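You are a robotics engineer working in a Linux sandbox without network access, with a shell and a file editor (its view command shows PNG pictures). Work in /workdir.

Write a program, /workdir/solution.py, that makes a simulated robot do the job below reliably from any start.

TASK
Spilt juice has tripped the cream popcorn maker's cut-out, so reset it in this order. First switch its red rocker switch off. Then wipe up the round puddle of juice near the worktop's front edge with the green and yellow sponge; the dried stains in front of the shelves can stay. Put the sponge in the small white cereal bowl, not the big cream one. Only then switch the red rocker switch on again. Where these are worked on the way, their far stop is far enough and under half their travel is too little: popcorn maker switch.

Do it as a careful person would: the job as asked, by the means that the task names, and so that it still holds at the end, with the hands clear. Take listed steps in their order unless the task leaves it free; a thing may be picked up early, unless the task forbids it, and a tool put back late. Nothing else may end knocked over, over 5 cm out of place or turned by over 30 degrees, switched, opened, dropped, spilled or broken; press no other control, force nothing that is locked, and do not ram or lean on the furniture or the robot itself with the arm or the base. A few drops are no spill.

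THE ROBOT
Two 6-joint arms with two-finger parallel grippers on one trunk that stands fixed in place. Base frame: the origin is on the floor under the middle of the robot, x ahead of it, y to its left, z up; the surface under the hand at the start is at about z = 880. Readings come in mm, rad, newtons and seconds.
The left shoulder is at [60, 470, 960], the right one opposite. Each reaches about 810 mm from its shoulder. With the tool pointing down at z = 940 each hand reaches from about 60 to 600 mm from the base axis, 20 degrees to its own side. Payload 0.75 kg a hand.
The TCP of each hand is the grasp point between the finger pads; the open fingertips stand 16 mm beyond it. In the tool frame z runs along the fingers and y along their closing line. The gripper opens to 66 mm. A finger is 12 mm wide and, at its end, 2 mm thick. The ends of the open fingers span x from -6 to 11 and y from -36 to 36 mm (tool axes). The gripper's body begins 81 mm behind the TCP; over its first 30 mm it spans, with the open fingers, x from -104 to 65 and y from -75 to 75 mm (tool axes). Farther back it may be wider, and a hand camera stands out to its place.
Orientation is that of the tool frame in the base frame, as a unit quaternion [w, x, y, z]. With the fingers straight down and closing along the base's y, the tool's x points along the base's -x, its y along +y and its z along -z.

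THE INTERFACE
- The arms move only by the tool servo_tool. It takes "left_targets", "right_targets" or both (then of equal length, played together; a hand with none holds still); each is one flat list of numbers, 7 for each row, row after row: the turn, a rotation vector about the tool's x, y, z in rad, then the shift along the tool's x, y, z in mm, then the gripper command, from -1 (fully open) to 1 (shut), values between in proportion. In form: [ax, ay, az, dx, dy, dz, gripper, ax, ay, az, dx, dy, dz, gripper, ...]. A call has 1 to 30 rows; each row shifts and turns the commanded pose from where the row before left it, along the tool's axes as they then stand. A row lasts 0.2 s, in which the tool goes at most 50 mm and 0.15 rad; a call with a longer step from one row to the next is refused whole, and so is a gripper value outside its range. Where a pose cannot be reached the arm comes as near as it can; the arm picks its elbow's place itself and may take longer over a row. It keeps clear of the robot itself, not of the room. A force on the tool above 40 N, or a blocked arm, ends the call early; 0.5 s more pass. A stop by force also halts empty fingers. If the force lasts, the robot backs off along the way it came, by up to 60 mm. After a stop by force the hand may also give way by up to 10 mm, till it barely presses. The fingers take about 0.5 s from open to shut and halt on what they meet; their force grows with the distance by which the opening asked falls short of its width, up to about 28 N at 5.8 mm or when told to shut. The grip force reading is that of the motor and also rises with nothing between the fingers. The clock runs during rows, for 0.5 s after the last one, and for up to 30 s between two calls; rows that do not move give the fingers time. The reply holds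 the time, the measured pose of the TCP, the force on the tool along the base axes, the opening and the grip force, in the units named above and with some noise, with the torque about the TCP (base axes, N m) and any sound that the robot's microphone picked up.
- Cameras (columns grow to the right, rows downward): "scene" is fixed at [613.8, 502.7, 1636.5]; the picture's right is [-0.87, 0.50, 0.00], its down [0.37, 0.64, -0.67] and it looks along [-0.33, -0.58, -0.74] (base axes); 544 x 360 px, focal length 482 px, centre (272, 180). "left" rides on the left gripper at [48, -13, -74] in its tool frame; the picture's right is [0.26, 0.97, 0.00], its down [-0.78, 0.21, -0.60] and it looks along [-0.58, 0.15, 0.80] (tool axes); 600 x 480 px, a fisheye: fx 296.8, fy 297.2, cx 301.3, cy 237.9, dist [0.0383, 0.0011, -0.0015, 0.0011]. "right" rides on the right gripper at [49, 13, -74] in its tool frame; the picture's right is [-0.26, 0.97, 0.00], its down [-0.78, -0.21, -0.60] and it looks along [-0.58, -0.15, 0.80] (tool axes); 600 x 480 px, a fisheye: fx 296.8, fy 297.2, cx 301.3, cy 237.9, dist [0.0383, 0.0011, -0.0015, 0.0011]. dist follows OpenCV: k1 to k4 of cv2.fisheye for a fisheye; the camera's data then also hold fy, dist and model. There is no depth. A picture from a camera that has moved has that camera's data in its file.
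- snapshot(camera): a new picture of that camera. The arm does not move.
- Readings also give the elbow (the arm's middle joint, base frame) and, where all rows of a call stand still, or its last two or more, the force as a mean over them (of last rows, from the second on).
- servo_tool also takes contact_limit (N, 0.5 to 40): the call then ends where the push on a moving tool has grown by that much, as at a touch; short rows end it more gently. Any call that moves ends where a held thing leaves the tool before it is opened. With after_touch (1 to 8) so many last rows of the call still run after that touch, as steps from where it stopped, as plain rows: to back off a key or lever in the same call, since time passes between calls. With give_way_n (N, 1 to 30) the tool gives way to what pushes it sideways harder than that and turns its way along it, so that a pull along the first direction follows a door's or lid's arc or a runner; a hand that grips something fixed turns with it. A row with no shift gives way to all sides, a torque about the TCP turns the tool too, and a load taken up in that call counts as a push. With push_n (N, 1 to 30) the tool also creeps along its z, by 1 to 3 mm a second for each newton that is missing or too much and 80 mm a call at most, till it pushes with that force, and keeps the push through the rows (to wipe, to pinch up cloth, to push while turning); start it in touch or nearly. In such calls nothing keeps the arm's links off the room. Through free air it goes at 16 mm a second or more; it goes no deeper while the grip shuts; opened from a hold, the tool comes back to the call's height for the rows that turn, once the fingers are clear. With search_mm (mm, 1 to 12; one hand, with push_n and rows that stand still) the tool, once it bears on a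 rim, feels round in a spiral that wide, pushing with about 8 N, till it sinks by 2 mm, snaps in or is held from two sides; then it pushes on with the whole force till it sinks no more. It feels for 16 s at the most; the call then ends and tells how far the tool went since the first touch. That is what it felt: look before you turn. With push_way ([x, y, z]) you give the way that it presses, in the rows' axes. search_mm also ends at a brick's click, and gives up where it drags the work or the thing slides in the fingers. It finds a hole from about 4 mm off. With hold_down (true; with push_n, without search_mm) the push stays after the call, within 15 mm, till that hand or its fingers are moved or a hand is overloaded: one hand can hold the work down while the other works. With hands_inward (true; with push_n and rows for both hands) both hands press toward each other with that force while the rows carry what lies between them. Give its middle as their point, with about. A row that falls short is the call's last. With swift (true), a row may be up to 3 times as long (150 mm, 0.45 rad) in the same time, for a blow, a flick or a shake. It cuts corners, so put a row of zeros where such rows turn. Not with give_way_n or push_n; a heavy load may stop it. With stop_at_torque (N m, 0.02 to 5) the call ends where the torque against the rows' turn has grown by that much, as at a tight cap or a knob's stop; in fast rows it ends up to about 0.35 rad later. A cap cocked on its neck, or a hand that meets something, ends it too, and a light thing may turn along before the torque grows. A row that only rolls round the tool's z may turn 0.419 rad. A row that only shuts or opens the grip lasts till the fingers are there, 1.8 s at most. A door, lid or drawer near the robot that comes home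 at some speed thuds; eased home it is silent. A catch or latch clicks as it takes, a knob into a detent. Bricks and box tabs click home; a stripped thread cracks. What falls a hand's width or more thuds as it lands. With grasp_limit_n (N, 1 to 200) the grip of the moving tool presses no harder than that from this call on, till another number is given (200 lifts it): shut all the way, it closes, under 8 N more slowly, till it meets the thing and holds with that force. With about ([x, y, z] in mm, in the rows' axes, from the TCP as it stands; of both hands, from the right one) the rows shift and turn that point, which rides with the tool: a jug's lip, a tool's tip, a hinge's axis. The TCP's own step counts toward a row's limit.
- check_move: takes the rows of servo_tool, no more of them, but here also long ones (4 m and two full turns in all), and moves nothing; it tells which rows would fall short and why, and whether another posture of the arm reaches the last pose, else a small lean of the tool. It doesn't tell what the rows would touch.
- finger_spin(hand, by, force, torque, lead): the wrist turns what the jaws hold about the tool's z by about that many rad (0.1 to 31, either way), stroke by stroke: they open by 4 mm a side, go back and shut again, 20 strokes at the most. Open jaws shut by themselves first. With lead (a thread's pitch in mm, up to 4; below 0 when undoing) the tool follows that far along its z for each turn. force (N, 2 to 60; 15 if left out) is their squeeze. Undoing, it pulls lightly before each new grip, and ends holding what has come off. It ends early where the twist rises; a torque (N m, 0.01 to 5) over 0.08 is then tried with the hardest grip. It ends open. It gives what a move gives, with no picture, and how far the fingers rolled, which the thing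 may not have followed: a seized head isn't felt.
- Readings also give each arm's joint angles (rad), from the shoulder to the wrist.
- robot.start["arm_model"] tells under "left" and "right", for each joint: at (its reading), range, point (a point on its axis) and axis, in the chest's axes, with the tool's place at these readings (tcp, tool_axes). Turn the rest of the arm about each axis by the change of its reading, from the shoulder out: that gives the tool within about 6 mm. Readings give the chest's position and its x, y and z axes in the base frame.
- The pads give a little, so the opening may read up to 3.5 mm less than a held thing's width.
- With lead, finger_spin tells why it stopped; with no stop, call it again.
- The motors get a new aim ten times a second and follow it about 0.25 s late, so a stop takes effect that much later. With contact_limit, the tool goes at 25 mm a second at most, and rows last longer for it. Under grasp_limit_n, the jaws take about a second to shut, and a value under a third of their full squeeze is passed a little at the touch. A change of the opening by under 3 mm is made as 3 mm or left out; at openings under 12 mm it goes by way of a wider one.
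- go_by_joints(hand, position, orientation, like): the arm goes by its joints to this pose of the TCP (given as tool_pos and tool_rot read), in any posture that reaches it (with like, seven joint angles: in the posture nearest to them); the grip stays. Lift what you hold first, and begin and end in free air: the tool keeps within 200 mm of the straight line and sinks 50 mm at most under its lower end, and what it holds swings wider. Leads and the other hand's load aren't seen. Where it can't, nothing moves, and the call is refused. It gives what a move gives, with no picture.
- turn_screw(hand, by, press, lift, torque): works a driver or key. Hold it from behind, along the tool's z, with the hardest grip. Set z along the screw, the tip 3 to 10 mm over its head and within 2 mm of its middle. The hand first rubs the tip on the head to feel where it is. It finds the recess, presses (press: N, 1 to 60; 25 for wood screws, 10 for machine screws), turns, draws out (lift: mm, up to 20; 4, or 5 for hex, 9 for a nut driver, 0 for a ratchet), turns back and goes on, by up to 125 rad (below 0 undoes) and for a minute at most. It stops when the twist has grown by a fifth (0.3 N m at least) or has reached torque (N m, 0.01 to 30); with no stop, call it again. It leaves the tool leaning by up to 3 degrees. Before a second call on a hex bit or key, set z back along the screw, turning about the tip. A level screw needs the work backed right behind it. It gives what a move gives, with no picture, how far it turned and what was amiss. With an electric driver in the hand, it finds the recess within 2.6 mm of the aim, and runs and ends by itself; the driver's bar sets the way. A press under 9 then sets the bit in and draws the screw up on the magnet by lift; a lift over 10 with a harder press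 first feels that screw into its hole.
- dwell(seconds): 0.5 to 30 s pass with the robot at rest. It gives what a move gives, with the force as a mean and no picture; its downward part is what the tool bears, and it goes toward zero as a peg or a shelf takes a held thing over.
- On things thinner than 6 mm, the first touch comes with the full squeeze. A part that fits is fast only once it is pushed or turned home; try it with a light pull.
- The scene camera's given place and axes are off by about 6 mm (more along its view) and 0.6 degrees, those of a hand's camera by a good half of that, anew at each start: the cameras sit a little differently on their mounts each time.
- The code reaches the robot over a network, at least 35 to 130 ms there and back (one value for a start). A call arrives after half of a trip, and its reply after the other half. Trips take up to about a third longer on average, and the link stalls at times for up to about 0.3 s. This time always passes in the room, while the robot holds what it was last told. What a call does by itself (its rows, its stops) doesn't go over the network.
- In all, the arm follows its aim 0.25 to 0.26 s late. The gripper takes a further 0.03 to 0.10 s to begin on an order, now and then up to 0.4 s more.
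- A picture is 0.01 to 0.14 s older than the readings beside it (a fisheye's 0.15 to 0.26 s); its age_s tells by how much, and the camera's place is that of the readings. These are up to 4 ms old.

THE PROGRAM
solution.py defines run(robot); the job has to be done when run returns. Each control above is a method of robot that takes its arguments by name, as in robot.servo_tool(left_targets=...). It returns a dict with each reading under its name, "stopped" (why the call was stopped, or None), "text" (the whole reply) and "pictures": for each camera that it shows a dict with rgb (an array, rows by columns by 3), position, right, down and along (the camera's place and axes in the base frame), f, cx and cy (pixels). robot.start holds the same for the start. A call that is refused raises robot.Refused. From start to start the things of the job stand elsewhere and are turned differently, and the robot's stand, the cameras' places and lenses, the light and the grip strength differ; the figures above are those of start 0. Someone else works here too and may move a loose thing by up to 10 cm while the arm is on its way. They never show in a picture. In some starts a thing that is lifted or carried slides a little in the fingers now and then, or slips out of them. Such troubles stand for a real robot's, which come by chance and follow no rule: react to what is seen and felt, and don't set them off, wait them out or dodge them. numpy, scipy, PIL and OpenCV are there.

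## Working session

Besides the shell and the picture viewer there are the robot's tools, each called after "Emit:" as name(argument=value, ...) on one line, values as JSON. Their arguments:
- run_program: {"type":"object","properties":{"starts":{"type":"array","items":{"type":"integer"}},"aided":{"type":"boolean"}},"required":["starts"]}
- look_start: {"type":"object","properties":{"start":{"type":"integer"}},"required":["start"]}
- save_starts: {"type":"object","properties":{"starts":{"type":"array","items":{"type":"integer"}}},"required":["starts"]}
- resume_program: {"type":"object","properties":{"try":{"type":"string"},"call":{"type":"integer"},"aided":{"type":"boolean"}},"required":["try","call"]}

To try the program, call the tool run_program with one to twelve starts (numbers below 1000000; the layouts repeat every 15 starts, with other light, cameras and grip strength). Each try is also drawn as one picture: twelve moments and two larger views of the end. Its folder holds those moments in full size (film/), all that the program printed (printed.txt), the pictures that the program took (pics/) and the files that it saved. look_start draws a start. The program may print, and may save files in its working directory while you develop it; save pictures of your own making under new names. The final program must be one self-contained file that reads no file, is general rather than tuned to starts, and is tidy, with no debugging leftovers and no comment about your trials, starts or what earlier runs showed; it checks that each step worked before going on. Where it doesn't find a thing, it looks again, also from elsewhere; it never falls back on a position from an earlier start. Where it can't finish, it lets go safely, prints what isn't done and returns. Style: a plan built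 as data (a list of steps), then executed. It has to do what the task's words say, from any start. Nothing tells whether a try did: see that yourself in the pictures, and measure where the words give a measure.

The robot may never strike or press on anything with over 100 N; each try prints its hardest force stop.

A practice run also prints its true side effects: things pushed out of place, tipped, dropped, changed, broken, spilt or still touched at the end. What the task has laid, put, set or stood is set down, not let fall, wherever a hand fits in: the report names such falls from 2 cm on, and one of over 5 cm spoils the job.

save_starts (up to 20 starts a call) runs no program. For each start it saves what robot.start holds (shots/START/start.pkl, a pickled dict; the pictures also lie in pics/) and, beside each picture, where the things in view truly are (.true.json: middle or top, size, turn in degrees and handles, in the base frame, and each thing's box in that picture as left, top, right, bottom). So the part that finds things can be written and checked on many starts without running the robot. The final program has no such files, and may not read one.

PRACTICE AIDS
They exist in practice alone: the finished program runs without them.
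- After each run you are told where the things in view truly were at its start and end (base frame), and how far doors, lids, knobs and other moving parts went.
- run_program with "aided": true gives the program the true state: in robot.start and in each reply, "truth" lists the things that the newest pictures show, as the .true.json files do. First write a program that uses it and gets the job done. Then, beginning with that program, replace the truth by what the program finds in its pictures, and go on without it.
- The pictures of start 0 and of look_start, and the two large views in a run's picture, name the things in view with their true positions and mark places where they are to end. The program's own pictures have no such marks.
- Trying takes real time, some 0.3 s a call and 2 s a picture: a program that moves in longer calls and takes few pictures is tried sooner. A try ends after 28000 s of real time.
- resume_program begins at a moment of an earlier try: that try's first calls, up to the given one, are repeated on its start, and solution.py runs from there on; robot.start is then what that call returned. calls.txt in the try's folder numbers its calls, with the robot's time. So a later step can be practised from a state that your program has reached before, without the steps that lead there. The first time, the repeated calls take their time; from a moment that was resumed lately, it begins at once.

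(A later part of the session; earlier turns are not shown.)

```bash
cd /workdir/w; cat build.sh; wc -l src/*.py; cat src/p1_view.py src/p2_find.py
```

```text
#!/bin/bash
cd /workdir/w/src; cat p[0-9]_*.py > ../../solution.py; for f in "$@"; do cat $f.py >> ../../solution.py; done; python3 -m py_compile ../../solution.py && wc -l ../../solution.py
   67 src/dev.py
  142 src/p1_view.py
  363 src/p2_find.py
  180 src/p3_arm.py
  510 src/p4_job.py
   45 src/p5_plan.py
   40 src/x_fault.py
  121 src/x_grip.py
   58 src/x_grip2.py
   34 src/x_id.py
   19 src/x_look.py
   57 src/x_press.py
 1636 total
import itertools
from collections import namedtuple

import cv2
import numpy as np
from scipy.optimize import least_squares
from scipy.spatial.transform import Rotation

UP = np.array([0.0, 0.0, 1.0])


def turn(rotvec):
    return Rotation.from_rotvec(rotvec).as_matrix()


def unit(v):
    return v / np.linalg.norm(v, axis=-1, keepdims=True)


def heading(yaw):
    return np.array([np.cos(yaw), np.sin(yaw), 0.0])


def distances(points, place):
    """Distances as seen from above."""
    return np.linalg.norm(points[..., :2] - place[:2], axis=-1)


class View:
    """One picture, with its camera's lens and place.

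    The camera's place is already set right for `lean`; it may still be turned about `hinge` by some `doubt` radians.
    """

    def __init__(self, picture):
        self.raw = picture["rgb"].astype(np.float32)
        self.pos = np.array(picture["position"], float)
        axes = np.array([picture["right"], picture["down"], picture["along"]], float).T
        self.axes = Rotation.from_matrix(axes).as_matrix()
        self.focal = np.array([picture["f"], picture.get("fy", picture["f"])])
        self.centre = np.array([picture["cx"], picture["cy"]])
        self.dist = picture["dist"] if picture.get("model") == "fisheye" else None
        self.hinge, self.lean, self.doubt = self.pos, np.eye(3), 0.003
        self.rgb = self._balanced()
        self.grey = self.rgb.mean(axis=2)

    def _balanced(self):
        """Scales the colours so that the grey worktop reads about (1, 1, 1)."""
        pixels = cv2.blur(self.raw, (5, 5))[::4, ::4].reshape(-1, 3)
        level = pixels.mean(axis=1)
        plain = (level > 0.5 * np.percentile(level, 85)) & (np.ptp(pixels, axis=1) < 0.3 * level)
        return self.raw / np.median(pixels[plain] if plain.any() else pixels + 1, axis=0)

    def ride_on(self, tcp, lean):
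        """Marks the camera as a hand's, whose attitude is read with this lean."""
        self.hinge, self.lean, self.doubt = tcp, lean, 0.06
        self.pos, self.axes = tcp + (self.pos - tcp) @ lean, lean.T @ self.axes

    def _stretch(self, angle):
        return 1 + sum(k * angle ** (2 * i + 2) for i, k in enumerate(self.dist))

    def project(self, points):
        q = (np.asarray(points, float) - self.pos) @ self.axes
        if self.dist is None:
            return q[..., :2] / np.maximum(q[..., 2:], 1e-3) * self.focal + self.centre
        radius = np.maximum(np.linalg.norm(q[..., :2], axis=-1, keepdims=True), 1e-9)
        angle = np.arctan2(radius, q[..., 2:])
        return q[..., :2] / radius * angle * self._stretch(angle) * self.focal + self.centre

    def rays(self, pixels):
        xy = (np.asarray(pixels, float) - self.centre) / self.focal
        radius = np.maximum(np.linalg.norm(xy, axis=-1, keepdims=True), 1e-9)
        angle = np.arctan(radius)
        if self.dist is not None:
            for _ in range(10):
                angle = radius / self._stretch(angle)
        return np.concatenate([xy / radius * np.sin(angle), np.cos(angle)], axis=-1) @ self.axes.T

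    def on_level(self, pixels, z):
        """Where the pixels' rays meet the level plane at height z."""
        rays = self.rays(pixels)
        return self.pos + rays * (z - self.pos[2]) / np.minimum(rays[..., 2:], -1e-3)

    def sample(self, image, pixels):
        """The image's values at these pixels; NaN outside the picture."""
        flat = np.clip(pixels, -1e4, 1e4).astype(np.float32).reshape(-1, pixels.shape[-2], 2)
        values = cv2.remap(image.astype(np.float32), flat, None, cv2.INTER_LINEAR,
                           borderMode=cv2.BORDER_CONSTANT, borderValue=(np.nan,) * 4)
        return values.reshape(pixels.shape[:-1] + image.shape[2:])


def fit_outline(view, parts, start, spread, reaches, spots=None):
    """Fits a model's outlines, and the camera's lean, to the edges in the picture.

    Each part is (image, least step, outline): the image falls off across that
    outline, and outline(parameters) gives points on it and, beside each, a point
    a little outside. `spots` is (pixels, points(parameters)) for marks already found.
    Returns the parameters, the lean (the turn that takes the camera's true attitude
    to the one read) and the share of each outline that lies on an edge.
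    """
    start, spread = np.r_[start, 0.0, 0.0], np.r_[spread, view.doubt, view.doubt]

    def pixels_of(model, p):
        return view.project(view.hinge + (np.array(model(p[:-2])) - view.hinge) @ turn([p[-2], p[-1], 0]).T)

    def misfits(p):
        return [((pixels_of(outline, p)[0] - edges) * normals).sum(axis=1) for outline, edges, normals in found]

    def cost(p):
        off = np.nan_to_num(np.concatenate([[0.0], *misfits(p)])) / slack
        marks = 2 * (pixels_of(spots[1], p) - spots[0]).ravel() if spots else []
        return np.r_[0.5 * np.sign(off) * np.sqrt(np.log1p(off ** 2)), marks, (p - start) / spread]

    best = start
    for reach in reaches:
        found, slack = [], max(0.7, reach / 3)
        for image, least_step, outline in parts if reach else []:
            pixels, beside = pixels_of(outline, best)
            normals = edge_normals(pixels, beside - pixels)
            found.append((outline, nearest_edges(view, image, pixels, normals, reach, least_step), normals))
        best = least_squares(cost, best, x_scale=spread, max_nfev=25).x
    shares = [float(np.mean(np.abs(misfit) < 1.5)) for misfit in misfits(best)]
    return best[:-2], view.lean @ turn([best[-2], best[-1], 0]), shares


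def nearest_edges(view, image, pixels, normals, reach, least_step):
    """Where the image falls off most within `reach` along each normal; NaN where it doesn't."""
    offsets = np.arange(-reach - 1.5, reach + 1.6, 0.25)
    profile = view.sample(image, pixels[:, None] + normals[:, None] * offsets[:, None])
    fall, offsets = np.nan_to_num(profile[:, :-12] - profile[:, 12:]), offsets[6:-6]
    top, peak = fall.max(axis=1), offsets[fall.argmax(axis=1)]
    weight = np.maximum(fall - 0.6 * top[:, None], 1e-9) * (np.abs(offsets - peak[:, None]) < 2.5)
    shift = np.where(top > least_step, weight @ offsets / weight.sum(axis=1), np.nan)
    return pixels + normals * shift[:, None]


def edge_normals(pixels, outward):
    """Unit normals of a chain of pixels, on the side that `outward` points to."""
    ahead, behind = np.roll(pixels, -1, axis=0) - pixels, pixels - np.roll(pixels, 1, axis=0)
    nearer = np.linalg.norm(ahead, axis=1) < np.linalg.norm(behind, axis=1)
    normals = unit(np.where(nearer[:, None], ahead, behind)[:, ::-1] * [1, -1] + 1e-9)
    return normals * np.sign((normals * outward).sum(axis=1, keepdims=True))


# --------------------------------------------------------------------------- the things

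WORKTOP = 880.0
AREA = np.array([[160.0, -460.0], [800.0, 460.0]])     # the part of the worktop within the arms' reach
CELL = 2.0                                             # grain of the top-down maps

SPONGE = np.array([90.0, 60.0, 32.0])
SPONGE_CORNER, SCOURER = 6.0, 8.0
BOWL_RADIUS, BOWL_HEIGHT = 75.0, 68.0
TIP_NEAR, TIP_FAR, TIP_END = 9.3, -0.4, 16.0           # a fingertip's corners (tool x) and end (tool z)
OPENING = 66.0
SWITCH_HEIGHT = 51.0
ROCKER_TILT, MARK = np.radians(12), 7.5                # tilt at either stop; the O's and I's distance from the middle
ROCKER = np.array([27.7, 17.9, 7.0])                   # length, width, and its face's distance from the pivot
BEZEL = np.array([34.8, 24.6, 8.0, 3.2])               # length, width, depth, and its face's distance from the pivot


def top_down(view, image, z):
    """The image as a map of the level plane at height z; NaN where it shows nothing."""
    x, y = np.meshgrid(*[np.arange(lo, hi, CELL) for lo, hi in AREA.T], indexing="ij")
    points = np.stack([x, y, np.full_like(x, z)], axis=-1)
    values = view.sample(image, view.project(points))
    rays = unit(points - view.pos)
    values[(rays @ view.axes[:, 2] < 0.45) | (rays[..., 2] > -0.12)] = np.nan
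    return values, points


def robot_mask(view):
    """Black parts of the picture: the fingers, the arms and the lens's rim."""
    smooth = cv2.GaussianBlur(view.rgb, (0, 0), 1.5)
    black = (smooth.max(axis=2) < 0.36) & (np.ptp(smooth, axis=2) < 0.05 + 0.2 * smooth.mean(axis=2))
    black = cv2.morphologyEx(black.astype(np.uint8), cv2.MORPH_OPEN, np.ones((5, 5)))
    return cv2.dilate(black, np.ones((7, 7))) > 0


def unhidden(view, image):
    return np.where(robot_mask(view), np.nan, image)


def greenness(view):
    red, green, blue = cv2.split(cv2.GaussianBlur(view.rgb, (0, 0), 0.6))
    return np.clip((green - np.maximum(red, blue)) / (green + 0.08) / 0.25, 0, 1)


def yellowness(view):
    red, green, blue = cv2.split(cv2.GaussianBlur(view.rgb, (0, 0), 0.6))
    yellow = np.clip(((green - blue) / (green + 0.08) - 0.15) / 0.3, 0, 1)
    return yellow * np.clip((0.17 - np.abs(np.log((red + 0.02) / (green + 0.02)) - 0.05)) / 0.06 + 1, 0, 1)


def fingertip_outline(camera_side):
    """The open fingertips' outline in the tool frame, as the hand's camera sees it."""
    points, beside = [], []
    for side in (-1, 1):
        upper, lower = (0.39, 0.18) if side == camera_side else (0.31, 0.22)
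        near, far = (np.array([x, side * OPENING / 2, TIP_END]) for x in (TIP_NEAR, TIP_FAR))
        for start, along, out in ((near, [16 * upper, 0, -16], [1, 0, 0]), (near, far - near, [0, 0, 1]),
                                  (far, [-16 * lower, 0, -16], [-1, 0, 0])):
            edge = start + np.outer(np.linspace(0.15, 0.85, 10), along)
            points.append(edge)
            beside.append(edge + 0.5 * np.array(out))
    return np.concatenate(points), np.concatenate(beside)


def find_fingertips(view, tcp, attitude):
    """How far (tool axes) the open fingertips appear from where the readings put them, or None."""
    points, beside = fingertip_outline(np.sign((view.pos - tcp) @ attitude[:, 1]))

    def outline(shift):
        return tcp + (points + shift) @ attitude.T, tcp + (beside + shift) @ attitude.T

    dark = -np.clip(cv2.GaussianBlur(view.rgb.max(axis=2), (0, 0), 0.6), 0.15, 1.0)
    pixels, outer = (view.project(p) for p in outline(np.zeros(3)))
    normals = edge_normals(pixels, outer - pixels)
    shifts = np.array(list(itertools.product(np.arange(-12, 12.1, 1.5), repeat=3)))
    tries = view.project(outline(shifts[:, None])[0])
    contrast = view.sample(dark, tries - 3 * normals) - view.sample(dark, tries + 3 * normals)
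    start = shifts[np.clip(np.nan_to_num(contrast), -0.4, 0.4).mean(axis=1).argmax()]
    shift, _, (share,) = fit_outline(view, [(dark, 0.1, outline)], start, [5, 5, 5], (5, 3, 2))
    return shift if share > 0.7 else None


def rounded_rectangle(length, width, radius, count=96):
    """Points round a rectangle with round corners, and their outward normals."""
    half = np.array([length, width]) / 2 - radius
    corners = half * np.array([[1, 1], [-1, 1], [-1, -1], [1, -1], [1, 1]])
    angles = [np.linspace(i, i + 1, 9) * np.pi / 2 for i in range(4)] + [np.array([2 * np.pi])]
    chain = np.concatenate([c + radius * np.c_[np.cos(a), np.sin(a)] for c, a in zip(corners, angles)])
    run = np.r_[0, np.cumsum(np.linalg.norm(np.diff(chain, axis=0), axis=1))]
    at = np.linspace(0, run[-1], count, endpoint=False)
    points = np.c_[np.interp(at, run, chain[:, 0]), np.interp(at, run, chain[:, 1])]
    normals = unit(points - np.clip(points, -half, half))
    return np.c_[points, np.zeros(count)], np.c_[normals, np.zeros(count)]


def slab_outline(view, rim, normals, face, axes, depth):
    """The outline of a slab with this face (its z points out of the face), as the camera sees it."""
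    points, outward = face + rim @ axes.T, normals @ axes.T
    side_seen = ((view.pos - points) * outward).sum(axis=1) > 0
    points = points - np.outer(side_seen * depth, axes[:, 2])
    return points, points + 0.5 * np.where(side_seen[:, None], -axes[:, 2], outward)


def patches(mask, grain):
    """The connected parts of a map, rid of gaps and specks of under `grain` cells."""
    disc = cv2.getStructuringElement(cv2.MORPH_ELLIPSE, (grain, grain))
    mask = cv2.morphologyEx(cv2.morphologyEx(mask.astype(np.uint8), cv2.MORPH_CLOSE, disc), cv2.MORPH_OPEN, disc)
    count, labels = cv2.connectedComponents(mask)
    return [labels == label for label in range(1, count)]


def widened(mask, mm):
    return cv2.distanceTransform((~mask).astype(np.uint8), cv2.DIST_L2, 3) <= mm / CELL


def spot_sponge(view):
    """About where the sponge is, however it lies: a solid patch of its size that is green, or green and yellow; or None."""
    (green, points), (yellow, _) = (top_down(view, unhidden(view, colour(view)), WORKTOP + SPONGE[2])
                                    for colour in (greenness, yellowness))
    green, coloured = green > 0.45, green + yellow > 0.4
    found = []
    for patch in patches(coloured, 5):
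        patch &= widened(patch & green, 60)
        if not 2000 < patch.sum() * CELL ** 2 < 14000 or (patch & green).sum() * CELL ** 2 < 120:
            continue
        hull = cv2.contourArea(cv2.convexHull(np.argwhere(patch).astype(np.int32)))
        if (patch & coloured).sum() > 0.8 * hull:
            found.append(points[patch])
    return max(found, key=len).mean(axis=0) if found else None


def match_sponge(view, colour, near):
    """The place and turn at which a sponge's top fits this colour best, within a hand's length of `near`."""
    values, points = top_down(view, unhidden(view, 2 * colour - 1), WORKTOP + SPONGE[2])
    values = np.nan_to_num(values)
    u, v = np.meshgrid(*[np.arange(-34, 35) * CELL] * 2, indexing="ij")
    best = (-np.inf, None, None)
    for yaw in np.radians(np.arange(0, 180, 6)):
        out = np.maximum(np.abs(u * np.cos(yaw) + v * np.sin(yaw)) - SPONGE[0] / 2,
                         np.abs(v * np.cos(yaw) - u * np.sin(yaw)) - SPONGE[1] / 2)
        inner, ring = (out < 0).astype(np.float32), ((out > 0) & (out < 12)).astype(np.float32)
        score = (cv2.filter2D(values, -1, inner) - 1.5 * cv2.filter2D(np.maximum(values, 0), -1, ring)) / inner.sum()
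        score[distances(points, near) > 130] = -np.inf
        at = np.unravel_index(score.argmax(), score.shape)
        best = max(best, (score[at], points[at], yaw), key=lambda b: b[0])
    return best


def fit_sponge(view, top, yaw, green_up, reach):
    """Fits the outline of the sponge's upper layer, from this guess on."""
    rim, normals = rounded_rectangle(SPONGE[0], SPONGE[1], SPONGE_CORNER)
    red, green, blue = cv2.split(cv2.GaussianBlur(view.rgb, (0, 0), 0.7))
    tint, depth = (green - red, SCOURER) if green_up else (red - blue, SPONGE[2] - SCOURER)

    def outline(p):
        return slab_outline(view, rim, normals, p[:3], turn(p[3] * UP), depth)

    tint = unhidden(view, tint)
    p, lean, (share,) = fit_outline(view, [(tint, 0.05, outline)], [*top, yaw], [30, 30, 4, 0.3], (reach, reach / 2, 4, 2, 2))
    in_sight = np.isfinite(view.sample(tint, view.project(outline(p)[0]))).mean()
    return {"top": p[:3], "yaw": p[3], "green_up": green_up, "lean": lean, "share": share, "in_sight": in_sight}


def find_sponge(view, near):
    """The sponge lying flat near that place, either side up: its top's middle, its yaw and the camera's lean; or None."""
    for green_up, colour in ((True, greenness), (False, yellowness)):
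        score, top, yaw = match_sponge(view, colour(view), near)
        if score > 0.25:
            found = fit_sponge(view, top, yaw, green_up, np.clip(3000 / np.linalg.norm(top - view.pos), 5, 30))
            if found["share"] > max(0.55, 0.87 * found["in_sight"]):
                return found
    return None


def follow_sponge(view, last):
    """The sponge as `find_sponge` gives it, when it was seen just before and the fingers may hide or dent it."""
    found = fit_sponge(view, last["top"], last["yaw"], last["green_up"], 16)
    return found if found["share"] > 0.6 else find_sponge(view, last["top"])


def sponge_colour(view):
    return np.maximum(greenness(view), yellowness(view))


def juice_map(view):
    """A top-down map of the worktop: 1 where it is juice-coloured, 0 where not, NaN where unseen."""
    red, green, blue = cv2.split(cv2.GaussianBlur(view.rgb, (0, 0), 0.8) + 0.02)
    warm, pale = np.log(red / green), np.log(green / blue)
    juice = (warm > 0.1) & (pale > 0.13) & (pale > 0.5 * warm) & (pale < 2.8 * warm) & (red > 0.5)
    return top_down(view, unhidden(view, juice.astype(np.float32)), WORKTOP)


def find_puddle(view):
    """The fullest round, even, bright patch of juice colour on the bare worktop, or None."""
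    juice, points = juice_map(view)
    colours, _ = top_down(view, cv2.GaussianBlur(view.rgb, (0, 0), 1.0), WORKTOP)
    bare = (np.ptp(colours, axis=2) < 0.2 * colours.mean(axis=2)) & (colours.mean(axis=2) > 0.45)
    found = []
    for patch in patches(juice > 0.5, 7):
        ring = widened(patch, 18) & ~widened(patch, 6)
        spots, red = points[patch], colours[patch][:, 0]
        area = len(spots) * CELL ** 2
        if not 1200 < area < 8000 or np.nanmedian(red) < 0.85 or np.nanstd(red) > 0.1 * np.nanmean(red):
            continue
        radius = np.linalg.norm(spots - spots.mean(axis=0), axis=1).max()
        roundness = area / (np.pi * radius ** 2)
        if roundness > 0.5 and bare[ring].mean() > 0.6:
            found.append({"middle": spots.mean(axis=0), "radius": radius, "score": area * roundness})
    return max(found, key=lambda f: f["score"], default=None)


def whiteness(view):
    smooth = cv2.GaussianBlur(view.rgb, (0, 0), 1.5)
    colourless = np.ptp(smooth, axis=2) < 0.14 * smooth.mean(axis=2)
    burnt_out = cv2.GaussianBlur(view.raw, (0, 0), 1.5).min(axis=2) > 244
    return np.maximum(np.clip((smooth.mean(axis=2) - 0.9) / 0.3, 0, 1) * colourless, burnt_out)


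def colourless(view):
    """The grey picture, NaN where it shows the robot or something coloured."""
    return unhidden(view, np.where(np.ptp(view.rgb, axis=2) > 0.3 * view.grey + 0.05, np.nan, view.grey))


def fit_rim(view, guess, least_step):
    """Fits the bowl's rim from this guess on: its middle, the share of it on an edge and the share in sight."""
    grey, circle = colourless(view), np.array([heading(a) for a in np.linspace(0, 2 * np.pi, 90, endpoint=False)])

    def outline(p):
        return p[:3] + p[3] * circle, p[:3] + (p[3] + 0.5) * circle

    reach = np.clip(2500 / np.linalg.norm(guess - view.pos), 3, 16)
    p, _, (share,) = fit_outline(view, [(grey, least_step, outline)], [*guess, BOWL_RADIUS], [30, 30, 3, 1],
                                 (reach, reach / 2, 2, 2))
    in_sight = np.isfinite(view.sample(grey, view.project(outline(p)[0]))).mean()
    return p[:3], share * (abs(p[3] - BOWL_RADIUS) < 7), in_sight


def find_bowl(view, posts):
    """The middle of the small white bowl's rim, clear of these posts (x, y, top, radius); or None."""
    white, points = top_down(view, unhidden(view, whiteness(view) - 0.4), WORKTOP + BOWL_HEIGHT)
    plan, _ = top_down(view, colourless(view), WORKTOP + BOWL_HEIGHT)
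    slope = np.nan_to_num(np.gradient(cv2.GaussianBlur(plan, (5, 5), 1.0)))
    slope = slope / (np.linalg.norm(slope, axis=0) + 0.02)
    u, v = np.meshgrid(*[np.arange(-48, 49) * CELL] * 2, indexing="ij")
    radius = np.hypot(u, v) + 1e-6
    inner, ring = 1.0 * (radius < BOWL_RADIUS - 5), np.exp(-0.5 * ((radius - BOWL_RADIUS) / 3) ** 2)
    edge = -sum(cv2.filter2D(part, -1, ring * way / radius) for part, way in zip(slope, (u, v))) * 1.5 / ring.sum()
    score = edge + cv2.filter2D(np.nan_to_num(white), -1, inner / inner.sum())
    for post in posts:
        score[distances(points, post) < post[3] + BOWL_RADIUS / 2] = -np.inf
    for _ in range(3):
        at = np.unravel_index(score.argmax(), score.shape)
        rim, share, _ = fit_rim(view, points[at], 0.04)
        if share > 0.7 and share + edge[at] > 1.27:
            return rim
        score[distances(points, points[at]) < BOWL_RADIUS] = -np.inf
    return None


def find_bowl_near(view, place):
    """From close above, past the fingers and the sponge: the middle of the bright ring that is its rim, or None."""
    plan, points = top_down(view, cv2.blur(colourless(view), (3, 3)), WORKTOP + BOWL_HEIGHT)
    total, seen = (cv2.GaussianBlur(layer, (0, 0), 3) for layer in (np.nan_to_num(plan), 1.0 * np.isfinite(plan)))
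    ridge = np.nan_to_num(np.clip(plan - total / (seen + 1e-6), -0.15, 0.15))
    radius = np.hypot(*np.meshgrid(*[np.arange(-48, 49) * CELL] * 2))
    rings = [np.exp(-0.5 * ((radius - BOWL_RADIUS - more) / 1.5) ** 2) for more in (-8, -5, -2, 1, 4)]
    score = np.max([cv2.filter2D(ridge, -1, ring / ring.sum()) for ring in rings], axis=0)
    score[distances(points, place) > 135] = -np.inf
    rim, share, in_sight = fit_rim(view, points[np.unravel_index(score.argmax(), score.shape)], 0.1)
    return rim if share > max(0.2, 0.6 * in_sight) else None


def rocker_axes(yaw, tilt):
    """Up along the rocker's face, across it and out of it; the switch is pressed along `yaw`."""
    return turn(yaw * UP) @ turn([0, tilt, 0]) @ np.array([[0, 0, -1], [0, 1, 0], [1, 0, 0]], float)


def red_patches(view):
    """Rocker-sized red patches at about the switch's height, the likeliest first: (place, contour)."""
    red, green, blue = cv2.split(cv2.GaussianBlur(view.rgb, (0, 0), 0.7))
    mask = ((red > 1.8 * green) & (red > 1.8 * blue) & (red > 0.25)).astype(np.uint8)
    found = []
    for contour in cv2.findContours(cv2.morphologyEx(mask, cv2.MORPH_CLOSE, np.ones((3, 3))),
                                    cv2.RETR_EXTERNAL, cv2.CHAIN_APPROX_NONE)[0]:
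        rays = view.rays(contour[:, 0])
        ray = unit(rays.mean(axis=0))
        width = np.ptp(rays @ unit(np.cross(ray, UP)))
        if len(contour) < 12 or width < 1e-3:
            continue
        distance = 1.15 * ROCKER[1] / width
        if ray[2] < -0.45:
            by_size, distance = distance, (WORKTOP + SWITCH_HEIGHT - view.pos[2]) / ray[2]
            misfit = abs(np.log(by_size / distance)) / 0.5
        else:
            misfit = abs(view.pos[2] + ray[2] * distance - WORKTOP - SWITCH_HEIGHT) / (15 + 0.15 * distance)
        place = view.pos + ray * distance
        if misfit < 1 and np.all(place[:2] > AREA[0]) and np.all(place[:2] < AREA[1]):
            found.append((misfit, place, contour))
    return [(place, contour) for _, place, contour in sorted(found, key=lambda f: f[0])]


def rough_switch(view):
    """From afar, by a hand's camera: about where the rocker is, or None."""
    patches = [] if view.dist is None else red_patches(view)
    if not patches:
        return None
    x, y, _ = patches[0][0]
    return {"pivot": np.array([x + ROCKER[2], y, WORKTOP + SWITCH_HEIGHT]), "yaw": 0.0}


def rocker_marks(view, contour):
    """The pixels of the white O (below) and I (above) on a red patch, or None."""
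    face = cv2.fillConvexPoly(np.zeros(view.grey.shape, np.uint8), cv2.convexHull(contour), 1)
    face = cv2.erode(face, np.ones((3, 3))) > 0
    blue = cv2.GaussianBlur(view.rgb[..., 2], (0, 0), 0.6)
    if face.sum() < 60:
        return None
    dull, bright = np.percentile(blue[face], [40, 98])
    count, _, stats, middles = cv2.connectedComponentsWithStats((face & (blue > 0.6 * dull + 0.4 * bright)).astype(np.uint8))
    compact = [i for i in range(1, count) if stats[i, 2] < 2.0 * stats[i, 3] and stats[i, 4] > 0.01 * face.sum()]
    marks = middles[sorted(compact, key=lambda i: -stats[i, 4])[:2]]
    return marks[np.argsort(view.rays(marks)[:, 2])] if len(marks) == 2 else None


def beyond_upper_mark(contour, marks):
    """How much red shows beyond the I, in O-to-I distances. Seen from above it is more when the I end sticks out."""
    span = marks[1] - marks[0]
    along, across = ((contour[:, 0] - marks[1]) @ np.array([span, [-span[1], span[0]]]).T / (span @ span)).T
    return along[np.abs(across) < 0.15].max(initial=0)


def find_switch(view, yaw=0.0):
    """From close by: the rocker's pivot, the yaw along which it is pressed and, from above, whether it is on; or None."""
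    red, green, _ = cv2.split(cv2.GaussianBlur(view.rgb, (0, 0), 0.5))
    bezel_rim, rocker_rim = rounded_rectangle(*BEZEL[:2], 3.0, 48), rounded_rectangle(*ROCKER[:2], 1.5, 48)

    def bezel(p):
        axes = rocker_axes(p[3], 0)
        return slab_outline(view, *bezel_rim, p[:3] + axes @ [1.0, 0, BEZEL[3]], axes, BEZEL[2])

    def rocker(p):
        axes = rocker_axes(p[3], p[4])
        depth = ROCKER[2] - BEZEL[3] - rocker_rim[0][:, 0] * np.tan(p[4])
        return slab_outline(view, *rocker_rim, p[:3] + ROCKER[2] * axes[:, 2], axes, depth)

    def marks(p):
        return p[:3] + np.array([[-MARK, 0, ROCKER[2]], [MARK, 0, ROCKER[2]]]) @ rocker_axes(p[3], p[4]).T

    for place, contour in red_patches(view):
        pixels = rocker_marks(view, contour)
        if pixels is None:
            continue
        fits = []
        for tilt in (-ROCKER_TILT, ROCKER_TILT):
            start = [*(place + ROCKER[2] * heading(yaw))[:2], WORKTOP + SWITCH_HEIGHT, yaw, tilt]
            fits.append(fit_outline(view, [(-red, 0.12, bezel), (red - green, 0.12, rocker)], start,
                                    [30, 30, 2, 0.25, 0.15], (0, 5, 3, 2, 2), (pixels, marks)))
        p, lean, shares = max(fits, key=lambda f: sum(f[2]))
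        if min(shares) > 0.55:
            return {"pivot": p[:3], "yaw": p[3], "lean": lean, "on": beyond_upper_mark(contour, pixels) < 0.69}
    return None
```

```bash
cd /workdir/w; cat src/p3_arm.py
```

```text
# --------------------------------------------------------------------------- the arms

STILL = np.zeros(6)
GRIP_LIMIT = 9.0
LEAST_SQUEEZE = 1.2                                    # resting fingers that press less hold nothing
SLACK = 0.05                                           # the angle by which friction lets the shoulder trail, both ways
WRIST = 200.0                                          # from the wrist's centre to the TCP
STRETCH = 590.0                                        # the farthest that the wrist is sent from the shoulder
HAND = np.array([                                      # the hand as balls: x, y, z, radius (tool frame)
    [4, 35, 8, 8], [4, -35, 8, 8], [4, 42, -15, 15], [4, -42, -15, 15],
    [14, 48, -42, 17], [14, -48, -42, 17], [-8, 48, -42, 17], [-8, -48, -42, 17],
    [0, 48, -95, 34], [0, -48, -95, 34], [0, 0, -100, 38], [0, 0, -150, 38], [0, 0, -200, 45],
    [52, 0, -76, 20], [-88, 0, -120, 36]], float)


class Setback(Exception):
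    """Something went wrong that another try may put right."""


def attitude(yaw, tilt):
    """The fingers pointing down, then swung by `tilt` toward the heading `yaw`; they close across it."""
    return turn(yaw * UP) @ turn([0, -tilt, 0]) @ np.diag([-1.0, 1.0, -1.0])


def wrapped(angle):
    return (angle + np.pi) % (2 * np.pi) - np.pi


def clearance(balls, posts):
    """The least gap between balls (x, y, z, radius) and upright posts (x, y, top, radius)."""
    balls, posts = np.asarray(balls)[:, None], np.asarray(posts)[None]
    aside = np.linalg.norm(balls[..., :2] - posts[..., :2], axis=2) - posts[..., 3]
    above = balls[..., 2] - posts[..., 2]
    apart = np.hypot(np.maximum(aside, 0), np.maximum(above, 0)) + np.minimum(np.maximum(aside, above), 0)
    return (apart - balls[..., 3]).min()


def hand_balls(tcp, axes):
    return np.c_[tcp + HAND[:, :3] @ axes.T, HAND[:, 3]]


def line(start, end, pace):
    """Poses on the straight way, at most `pace` mm apart, with a soft start and end."""
    shift, twist = end[0] - start[0], Rotation.from_matrix(start[1].T @ end[1]).as_rotvec()
    count = int(np.ceil(max(np.linalg.norm(shift) / pace, np.linalg.norm(twist) / 0.11, 1)))
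    return [(start[0] + share * shift, start[1] @ turn(share * twist)) for share in np.r_[(np.arange(count) + 0.5) / count, 1]]


class Arm:
    """One arm with its gripper and camera. Moves go from the measured pose, so each mends the last one's error."""

    def __init__(self, robot, side):
        self.robot, self.side = robot, side
        self.sign = 1.0 if side == "left" else -1.0
        self.shoulder = np.array([60.0, self.sign * 470.0, 960.0])
        self.opening = OPENING                         # as asked of the fingers
        self.mount_error = None                        # of the camera, in the tool frame
        self.lean = np.eye(3)                          # takes the hand's true attitude to the one read
        self.hold = None                               # how it holds the sponge
        self._read(robot.start)

    def _read(self, reply):
        self.tcp = np.array(reply[f"{self.side}_tool_pos"], float)
        self.axes = Rotation.from_quat(np.roll(reply[f"{self.side}_tool_rot"], -1)).as_matrix()
        self.gap, self.squeeze = reply[f"{self.side}_finger_gap"], reply[f"{self.side}_finger_force"]

    def bearing(self, place):
        return np.arctan2(place[1] - self.shoulder[1], place[0] - self.shoulder[0])

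    def spare_reach(self, tcp, axes):
        return STRETCH - np.linalg.norm(tcp - WRIST * axes[:, 2] - self.shoulder)

    def within_reach(self, tcp, axes):
        """The TCP drawn back, at the same height, as far as the arm needs."""
        wrist = tcp - WRIST * axes[:, 2] - self.shoulder
        beyond = np.hypot(*wrist[:2]) - np.sqrt(STRETCH ** 2 - wrist[2] ** 2)
        return tcp - max(beyond, 0) * unit(wrist * [1, 1, 0])

    def send(self, rows, **options):
        """Plays the rows; tells whether to their end. Foam that gives in the grip can pass for a slip and end them early."""
        grip = 1 - 2 * self.opening / OPENING
        for first in range(0, len(rows), 30):
            flat = [float(value) for row in rows[first:first + 30] for value in (*row, grip)]
            reply = self.robot.servo_tool(**{f"{self.side}_targets": flat}, **options)
            self._read(reply)
            if self.hold and self.squeeze < LEAST_SQUEEZE:
                self.hold = None
                raise Setback("the sponge slipped out of the fingers")
            if reply["stopped"] and "left the tool" not in reply["stopped"]:
                raise Setback(f"the {self.side} arm {reply['stopped']}")
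            if reply["stopped"]:
                return False
        return True

    def follow(self, poses):
        path = [(self.tcp, self.axes), *poses]
        return self.send([np.r_[Rotation.from_matrix(axes.T @ next_axes).as_rotvec(), (next_tcp - tcp) @ axes]
                          for (tcp, axes), (next_tcp, next_axes) in zip(path, path[1:])])

    def nudge(self, shift, swing=(0, 0, 0), point=(0, 0, 0)):
        """Slowly shifts a point of the tool and swings the tool about it, leaving the joints' friction on the side where it is."""
        count = int(max(np.linalg.norm(shift) / 4, np.linalg.norm(swing) / 0.025)) + 1
        steps = [(share, turn(share * np.array(swing)) @ self.axes) for share in np.arange(1, count + 1) / count]
        self.follow([(self.tcp + share * shift + (self.axes - axes) @ point, axes) for share, axes in steps])

    def rub(self, steps, force):
        """Presses down with this force and keeps it up through the steps."""
        rows = [STILL] * 4 + [np.r_[0, 0, 0, step @ self.axes] for step in steps]
        self.send(rows, push_n=force, push_way=[float(part) for part in -UP @ self.axes])

    def raised(self, pose, share):
        """The pose with the whole arm swung up about the shoulder by this share of the joint's slack."""
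        tcp, axes = pose
        swing = turn(share * SLACK * unit(np.cross(tcp - WRIST * axes[:, 2] - self.shoulder, UP)))
        return self.shoulder + swing @ (tcp - self.shoulder), swing @ axes

    def go_through(self, poses):
        """Passes through the poses a little high and then lets down, so that the sticky shoulder never leaves it low."""
        high = [self.raised(pose, 1) for pose in [(self.tcp, self.axes), *poses]]
        return self.follow(high + [self.raised(poses[-1], share) for share in (0.6, 0.25, 0)])

    def move(self, tcp, axes=None, pace=28.0):
        axes = self.axes if axes is None else axes
        aim = (self.within_reach(np.asarray(tcp, float), axes), axes)
        if not any(self.go_through(line((self.tcp, self.axes), aim, pace)) for _ in range(5)):
            raise Setback("the sponge keeps sliding in the fingers")

    def settle(self, tcp, axes, within=3.0, pace=28.0):
        """Moves, and moves again while the soft joints leave the tool off its aim."""
        for _ in range(4):
            self.move(tcp, axes, pace)
            if np.linalg.norm(self.within_reach(tcp, axes) - self.tcp) < within:
                return

    def run_up(self, tcp, axes, way):
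        """Backs off and comes in along `way`, so that the joints' friction always ends up on the same side."""
        back = (tcp - 25 * way, axes)
        self.go_through([*line((self.tcp, self.axes), back, 15), *line(back, (tcp, axes), 9)])

    def open_to(self, opening):
        self.opening = opening
        if abs(self.gap - opening) > 2:
            for _ in range(6):
                if self.send([STILL] * 3, grasp_limit_n=GRIP_LIMIT):
                    return

    def look(self):
        """A picture from the hand's camera, placed by where the fingertips truly are."""
        self._read(self.robot.dwell(seconds=0.5))
        view = View(self.robot.snapshot(camera=self.side)["pictures"][self.side])
        if self.mount_error is None and self.gap > OPENING - 1:
            self.mount_error = find_fingertips(view, self.tcp, self.axes)
        if self.mount_error is not None:
            view.pos = view.pos - self.axes @ self.mount_error
        view.ride_on(self.tcp, self.lean)
        return view

    def inspect(self, place, distance, yaw, tilt):
        """Points the fingers at a place from this distance, takes a picture and parks."""
        axes = attitude(yaw, tilt)
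        self.move(place - distance * axes[:, 2], axes)
        view = self.look()
        self.park()
        return view

    def park(self):
        """Goes up and back to the arm's own side, looking at the middle of the worktop."""
        rest = np.array([290, self.sign * 240, WORKTOP + 240])
        if np.linalg.norm(self.tcp - rest) < 15:
            return
        if self.tcp[2] < WORKTOP + 130:
            self.move([*self.tcp[:2], WORKTOP + 150])
        axes = attitude(-self.sign * np.radians(35), np.radians(25))
        if self.sign * self.tcp[1] > 400:
            lane = attitude(0.0, np.radians(10))
            self.move([220, self.tcp[1], WORKTOP + 240], lane)
            self.move([220, self.sign * 340, WORKTOP + 240], lane)
        self.move(rest, axes)
```

```bash
cd /workdir/w; sed -n 1,260p src/p4_job.py
```

```text
# --------------------------------------------------------------------------- the job

ROLL = np.radians(11)                                  # of the hand as it goes down round the sponge, one finger first
PUSH_DEPTH, GRIP_DEPTH = 7.0, 16.0                     # of that finger's tip under the sponge's top
HOLD_HEIGHT = 18.0                                     # of the fingertips' middle over the sponge's underside
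SQUEEZED = 45.0                                        # the opening that holds the sponge
LAST_GAP = 9.0                                         # left under the sponge at release, so that it slides out of the fingers
SPRING = 10.0                                          # pressed farther than this, the sponge slides up between the fingers
WIPE_RADIUS, DRAG = 24.0, 80.0
DROP = 20.0                                            # the area of a drop of juice
BOWL_REST = 23.0                                       # height of the sponge's underside as it lies in the bowl
TILTS = np.radians(np.arange(0, 51, 5))
ENOUGH = 25.0                                          # more room or spare reach than this is no better
CRAMPED = -15.0                                        # the least ease at which a hand is sent
KEEP_OUT = {"maker": (0, 0, 300, 75), "hood": (0, 70, 300, 50),        # upright posts: x, y from the maker, height, radius
            "dispenser": (-180, -310, 400, 80), "jar": (-98, 430, 100, 33)}
VEER = np.radians(10)                                  # a pressing right hand gives way to the left

Grasp = namedtuple("Grasp", "yaw tilt side fingertip")  # the finger that goes first: its side of the tool, its tip's corner
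Hold = namedtuple("Hold", "yaw tilt sag")              # sag: by how much the TCP reads high
Press = namedtuple("Press", "aim climb tilt depth")    # up the rocker's face; slope of the way; of the hand; past the touch
PRESSES = {False: Press(-14.5, np.radians(-15), np.radians(50), 11.0), True: Press(13.0, np.radians(8), np.radians(72), 12.0)}


def holding_pose(bottom, yaw, tilt):
    """The TCP and true attitude of a hand that holds the sponge with its underside's middle at `bottom`."""
    axes = attitude(yaw, tilt)
    return bottom + HOLD_HEIGHT * UP - axes @ [(TIP_NEAR + TIP_FAR) / 2, 0, TIP_END], axes


def first_found(finder, views):
    return next((found for found in map(finder, views) if found is not None), None)


def on_worktop(place, height=0.0):
    return np.array([place[0], place[1], WORKTOP + height])


class Job:
    """What is known of the worktop, and the steps of the job with their checks."""

    def __init__(self, robot):
        self.robot = robot
        self.right, self.left = Arm(robot, "right"), Arm(robot, "left")
        self.arms = (self.right, self.left)
        self.ways = list(itertools.product(self.arms, TILTS))      # of holding the sponge
        self.switch = self.sponge = self.puddle = self.bowl = None
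        self.juice, self.wipes = None, 0               # where to wipe next; how often it was wiped

    def other(self, arm):
        return self.left if arm is self.right else self.right

    def holder(self):
        return next((arm for arm in self.arms if arm.hold), None)

    def nearest_first(self, place):
        return sorted(self.arms, key=lambda arm: distances(arm.shoulder, place))

    # ---- looking

    def scene(self):
        return View(self.robot.snapshot(camera="scene")["pictures"]["scene"])

    def glances(self, arms):
        """Pictures from the fixed camera and from these hands, as they stand."""
        yield self.scene()
        for arm in arms:
            yield arm.look()

    def views(self, arms):
        """Glances and then, if more are asked for, pictures from other places."""
        yield from self.glances(arms)
        for (x, y), arm in itertools.product([(380, 40), (520, 140), (330, 230)], arms):
            if not self.holder():
                place = on_worktop([x, arm.sign * y])
                yield arm.inspect(place, 270, 0.6 * arm.bearing(place), np.radians(25 + (x - 380) / 10))

    def close_views(self, place):
        """Pictures of this place from close by, taken by the free hands."""
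        for swing, arm in itertools.product(np.radians([0, 25]), self.nearest_first(place)):
            if not arm.hold:
                yield arm.inspect(place, 170, arm.bearing(place) + arm.sign * swing, np.radians(30))

    def search(self, name, finder, views):
        found = first_found(finder, views)
        if found is None:
            raise Setback(f"the {name} is not to be seen")
        return found

    def locate_switch(self):
        self.switch = self.search("switch", rough_switch, self.views([self.right]))

    def locate_sponge(self):
        """Finds the sponge; if it isn't lying flat with room for a hand, drags it free and looks again."""
        for attempt in range(4):
            for arm in self.arms:
                arm.park()
            spot = self.search("sponge", spot_sponge, self.views(self.arms))
            found = first_found(lambda view: find_sponge(view, spot), itertools.chain(self.glances([]), self.close_views(spot)))
            if found:
                self.sponge = found
                if max(self.at_sponge(*way)[0] for way in self.ways) > CRAMPED:
                    return
            self.drag_free(spot, np.radians(40) * (-1) ** attempt * min(attempt, 1))
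        raise Setback("the sponge won't lie flat in the open")

    def locate_bowl(self):
        self.bowl = self.search("cereal bowl", lambda view: find_bowl(view, self.fixtures()), self.views(self.arms[::-1]))

    def track_bowl(self):
        """Takes the bowl's new place if the fixed camera shows that someone has moved it."""
        rim = find_bowl(self.scene(), self.fixtures())
        if rim is not None and distances(rim, self.bowl) > 30:
            self.bowl = rim

    def look_round(self):
        for arm in self.arms:
            arm.park()
            arm.look()
        self.locate_switch()
        self.locate_bowl()
        rough = self.search("puddle", find_puddle, self.views(self.arms))
        self.puddle = self.search("puddle", find_puddle, self.close_views(rough["middle"]))
        self.juice = self.puddle["middle"]
        self.sponge = {"top": self.search("sponge", spot_sponge, self.views(self.arms))}

    def all_found(self):
        return all(arm.mount_error is not None for arm in self.arms)

    # ---- room for the hand

    def fixtures(self):
        """The popcorn maker and what stands round it, as upright posts (x, y, top, radius)."""
        x, y, _ = self.switch["pivot"] + 73 * heading(self.switch["yaw"])
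        return np.array(list(KEEP_OUT.values())) + [x, y, WORKTOP, 0]

    def bowl_post(self):
        return np.array([[*self.bowl[:2], WORKTOP + BOWL_HEIGHT, BOWL_RADIUS]])

    def ease(self, arm, bottom, yaw, tilt, play=0.0, rise=40.0, bowl=True):
        """How easily the arm holds the sponge so, `play` to any side and `rise` higher; below 0 it can't."""
        tcp, axes = holding_pose(bottom, yaw, tilt)
        balls = np.r_[hand_balls(tcp, axes), [[*(bottom + 16 * UP + s * heading(yaw)), 30] for s in (-18, 18)]]
        room = clearance(balls, np.r_[self.fixtures(), self.bowl_post()] if bowl else self.fixtures()) - play
        reach = arm.spare_reach(tcp + rise * UP, axes) - play
        twist = abs(wrapped(yaw - arm.bearing(bottom)))
        return min(room, ENOUGH) + min(reach, ENOUGH) + 3 * min(room, reach, 0) - ENOUGH - 4 * twist ** 2 - 12 * tilt

    def best_yaw(self, arm, bottom, tilt, yaws=None, **options):
        yaws = arm.bearing(bottom) + np.radians(np.arange(-75, 76, 15)) if yaws is None else yaws
        return max((self.ease(arm, bottom, yaw, tilt, **options), yaw) for yaw in yaws)

    def at_sponge(self, arm, tilt):
        return self.best_yaw(arm, on_worktop(self.sponge["top"]), tilt, self.sponge["yaw"] + np.array([0, np.pi]))

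    def at_juice(self, arm, tilt):
        return self.best_yaw(arm, on_worktop(self.juice), tilt, play=WIPE_RADIUS, rise=10)

    def at_bowl(self, arm, tilt):
        return self.best_yaw(arm, on_worktop(self.bowl, BOWL_REST), tilt, rise=25, bowl=False)

    # ---- the switch

    def see_switch(self):
        found = find_switch(self.right.look(), self.switch["yaw"])
        self.switch = found or self.switch
        return found

    def follow_switch(self):
        before = self.switch["pivot"]
        if not (self.see_switch() or self.see_switch()) or np.linalg.norm(self.switch["pivot"] - before) > 20:
            raise Setback("the switch is no longer where it was")

    def press_pose(self, on, back, swing, tilt):
        """The TCP, true attitude and way of a press on the rocker's raised end, `back` mm short of it."""
        press, yaw = PRESSES[on], self.switch["yaw"]
        face = rocker_axes(yaw, -np.sign(press.aim) * ROCKER_TILT)
        way = heading(yaw - VEER) * np.cos(press.climb) + UP * np.sin(press.climb)
        axes = attitude(yaw + swing, tilt)
        spot = self.switch["pivot"] + face @ [press.aim, -1.5, ROCKER[2]]
        return spot - back * way - axes @ [TIP_FAR, 0, TIP_END], axes, way

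    def press_stance(self, on):
        """The swing and tilt of the hand, as near to the best ones as room and reach allow."""
        best = PRESSES[on].tilt
        sponge = [[*self.sponge["top"][:2], WORKTOP + SPONGE[2], 45]]
        posts = [*self.fixtures()[2:], *self.bowl_post(), *([] if on else sponge)]

        def merit(stance):
            poses = [self.press_pose(on, back, *stance)[:2] for back in (-10, 45)]
            room = min(12, *(clearance(hand_balls(*pose)[2:], posts) for pose in poses))
            return room + 2 * min(self.right.spare_reach(*poses[0]), 0) - 15 * abs(stance[0]) - 40 * abs(stance[1] - best)

        return max(itertools.product(np.radians([0, -10, 10, -20, 20, -30, 30]), best + np.radians([0, -5, 5])), key=merit)

    def switch_is(self, on):
        """Looks at the rocker from some 10 cm before and above it."""
        arm = self.right
        arm.open_to(OPENING)
        for _ in range(3):
            yaw, pivot = self.switch["yaw"], self.switch["pivot"]
            arm.settle(pivot - 120 * heading(yaw) + 75 * UP, attitude(yaw, np.radians(50)), within=10)
            if not self.see_switch():
                arm.park()
                self.locate_switch()
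            elif np.linalg.norm(self.switch["pivot"] - pivot) < 25:
                return self.switch["on"] == on
        raise Setback("the switch can't be made out from close by")

    def work_switch(self, on):
        """Lines the fingertips up with the rocker's raised end and taps it; a slow push would tip the light maker."""
        if self.switch_is(on):
            return
        arm, stance = self.right, self.press_stance(on)
        for back, above in ((55, 25), (35, 0)):
            tcp, axes, _ = self.press_pose(on, back, *stance)
            arm.move(tcp + above * UP, self.switch["lean"] @ axes, pace=15)
            self.follow_switch()
        for attempt in range(12):
            tcp, axes, way = self.press_pose(on, 17, *stance)
            arm.run_up(tcp, self.switch["lean"] @ axes, way)
            self.follow_switch()
            ahead = self.press_pose(on, 0, *stance)[0] - arm.tcp
            if np.linalg.norm(np.cross(ahead, way)) < 1.5 + 0.1 * attempt:
                break
        else:
            raise Setback("the fingers won't line up with the switch")
        arm.open_to(0)
        stroke = np.r_[0, 0, 0, way @ arm.axes]
        arm.send([(ahead @ way + PRESSES[on].depth) * stroke, STILL, STILL, *[-15 * stroke] * 4])

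    # ---- picking the sponge up

    def drag_free(self, spot, swing):
        """Presses the shut fingertips on the sponge and draws it toward the open worktop, which lays it flat."""
        arm = self.nearest_first(spot)[0]
        for view in itertools.islice(self.close_views(spot), 1):
            spot = self.search("sponge", spot_sponge, [view])
        posts = np.r_[self.fixtures(), self.bowl_post()]

        def openness(yaw):
            end = on_worktop(spot) + DRAG * heading(yaw)
            return min(clearance([[*(end + spot) / 2 * [1, 1, 0], 0]], posts), 70) - 0.2 * distances(end, self.puddle["middle"])

        way = heading(max(np.radians(np.arange(0, 360, 20)), key=openness) + swing)
        poses = [holding_pose(on_worktop(spot, 12), arm.bearing(spot) + twist, tilt)
                 for tilt in TILTS for twist in np.radians([0, 45, -45, 90, -90])]
        tcp, axes = next((pose for pose in poses if arm.spare_reach(pose[0] + 70 * UP, pose[1]) > 0
                          and clearance(hand_balls(*pose)[6:], posts) > 5), (None, None))
        if tcp is None:
            raise Setback("no hand can get at the sponge")
        arm.open_to(0)
        arm.move(tcp + 70 * UP, axes)
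        arm.move(tcp, axes, pace=8)
        arm.rub([DRAG / 12 * way] * 12, 1)
        arm.move(arm.tcp + 60 * UP, pace=10)
        arm.open_to(OPENING)
```

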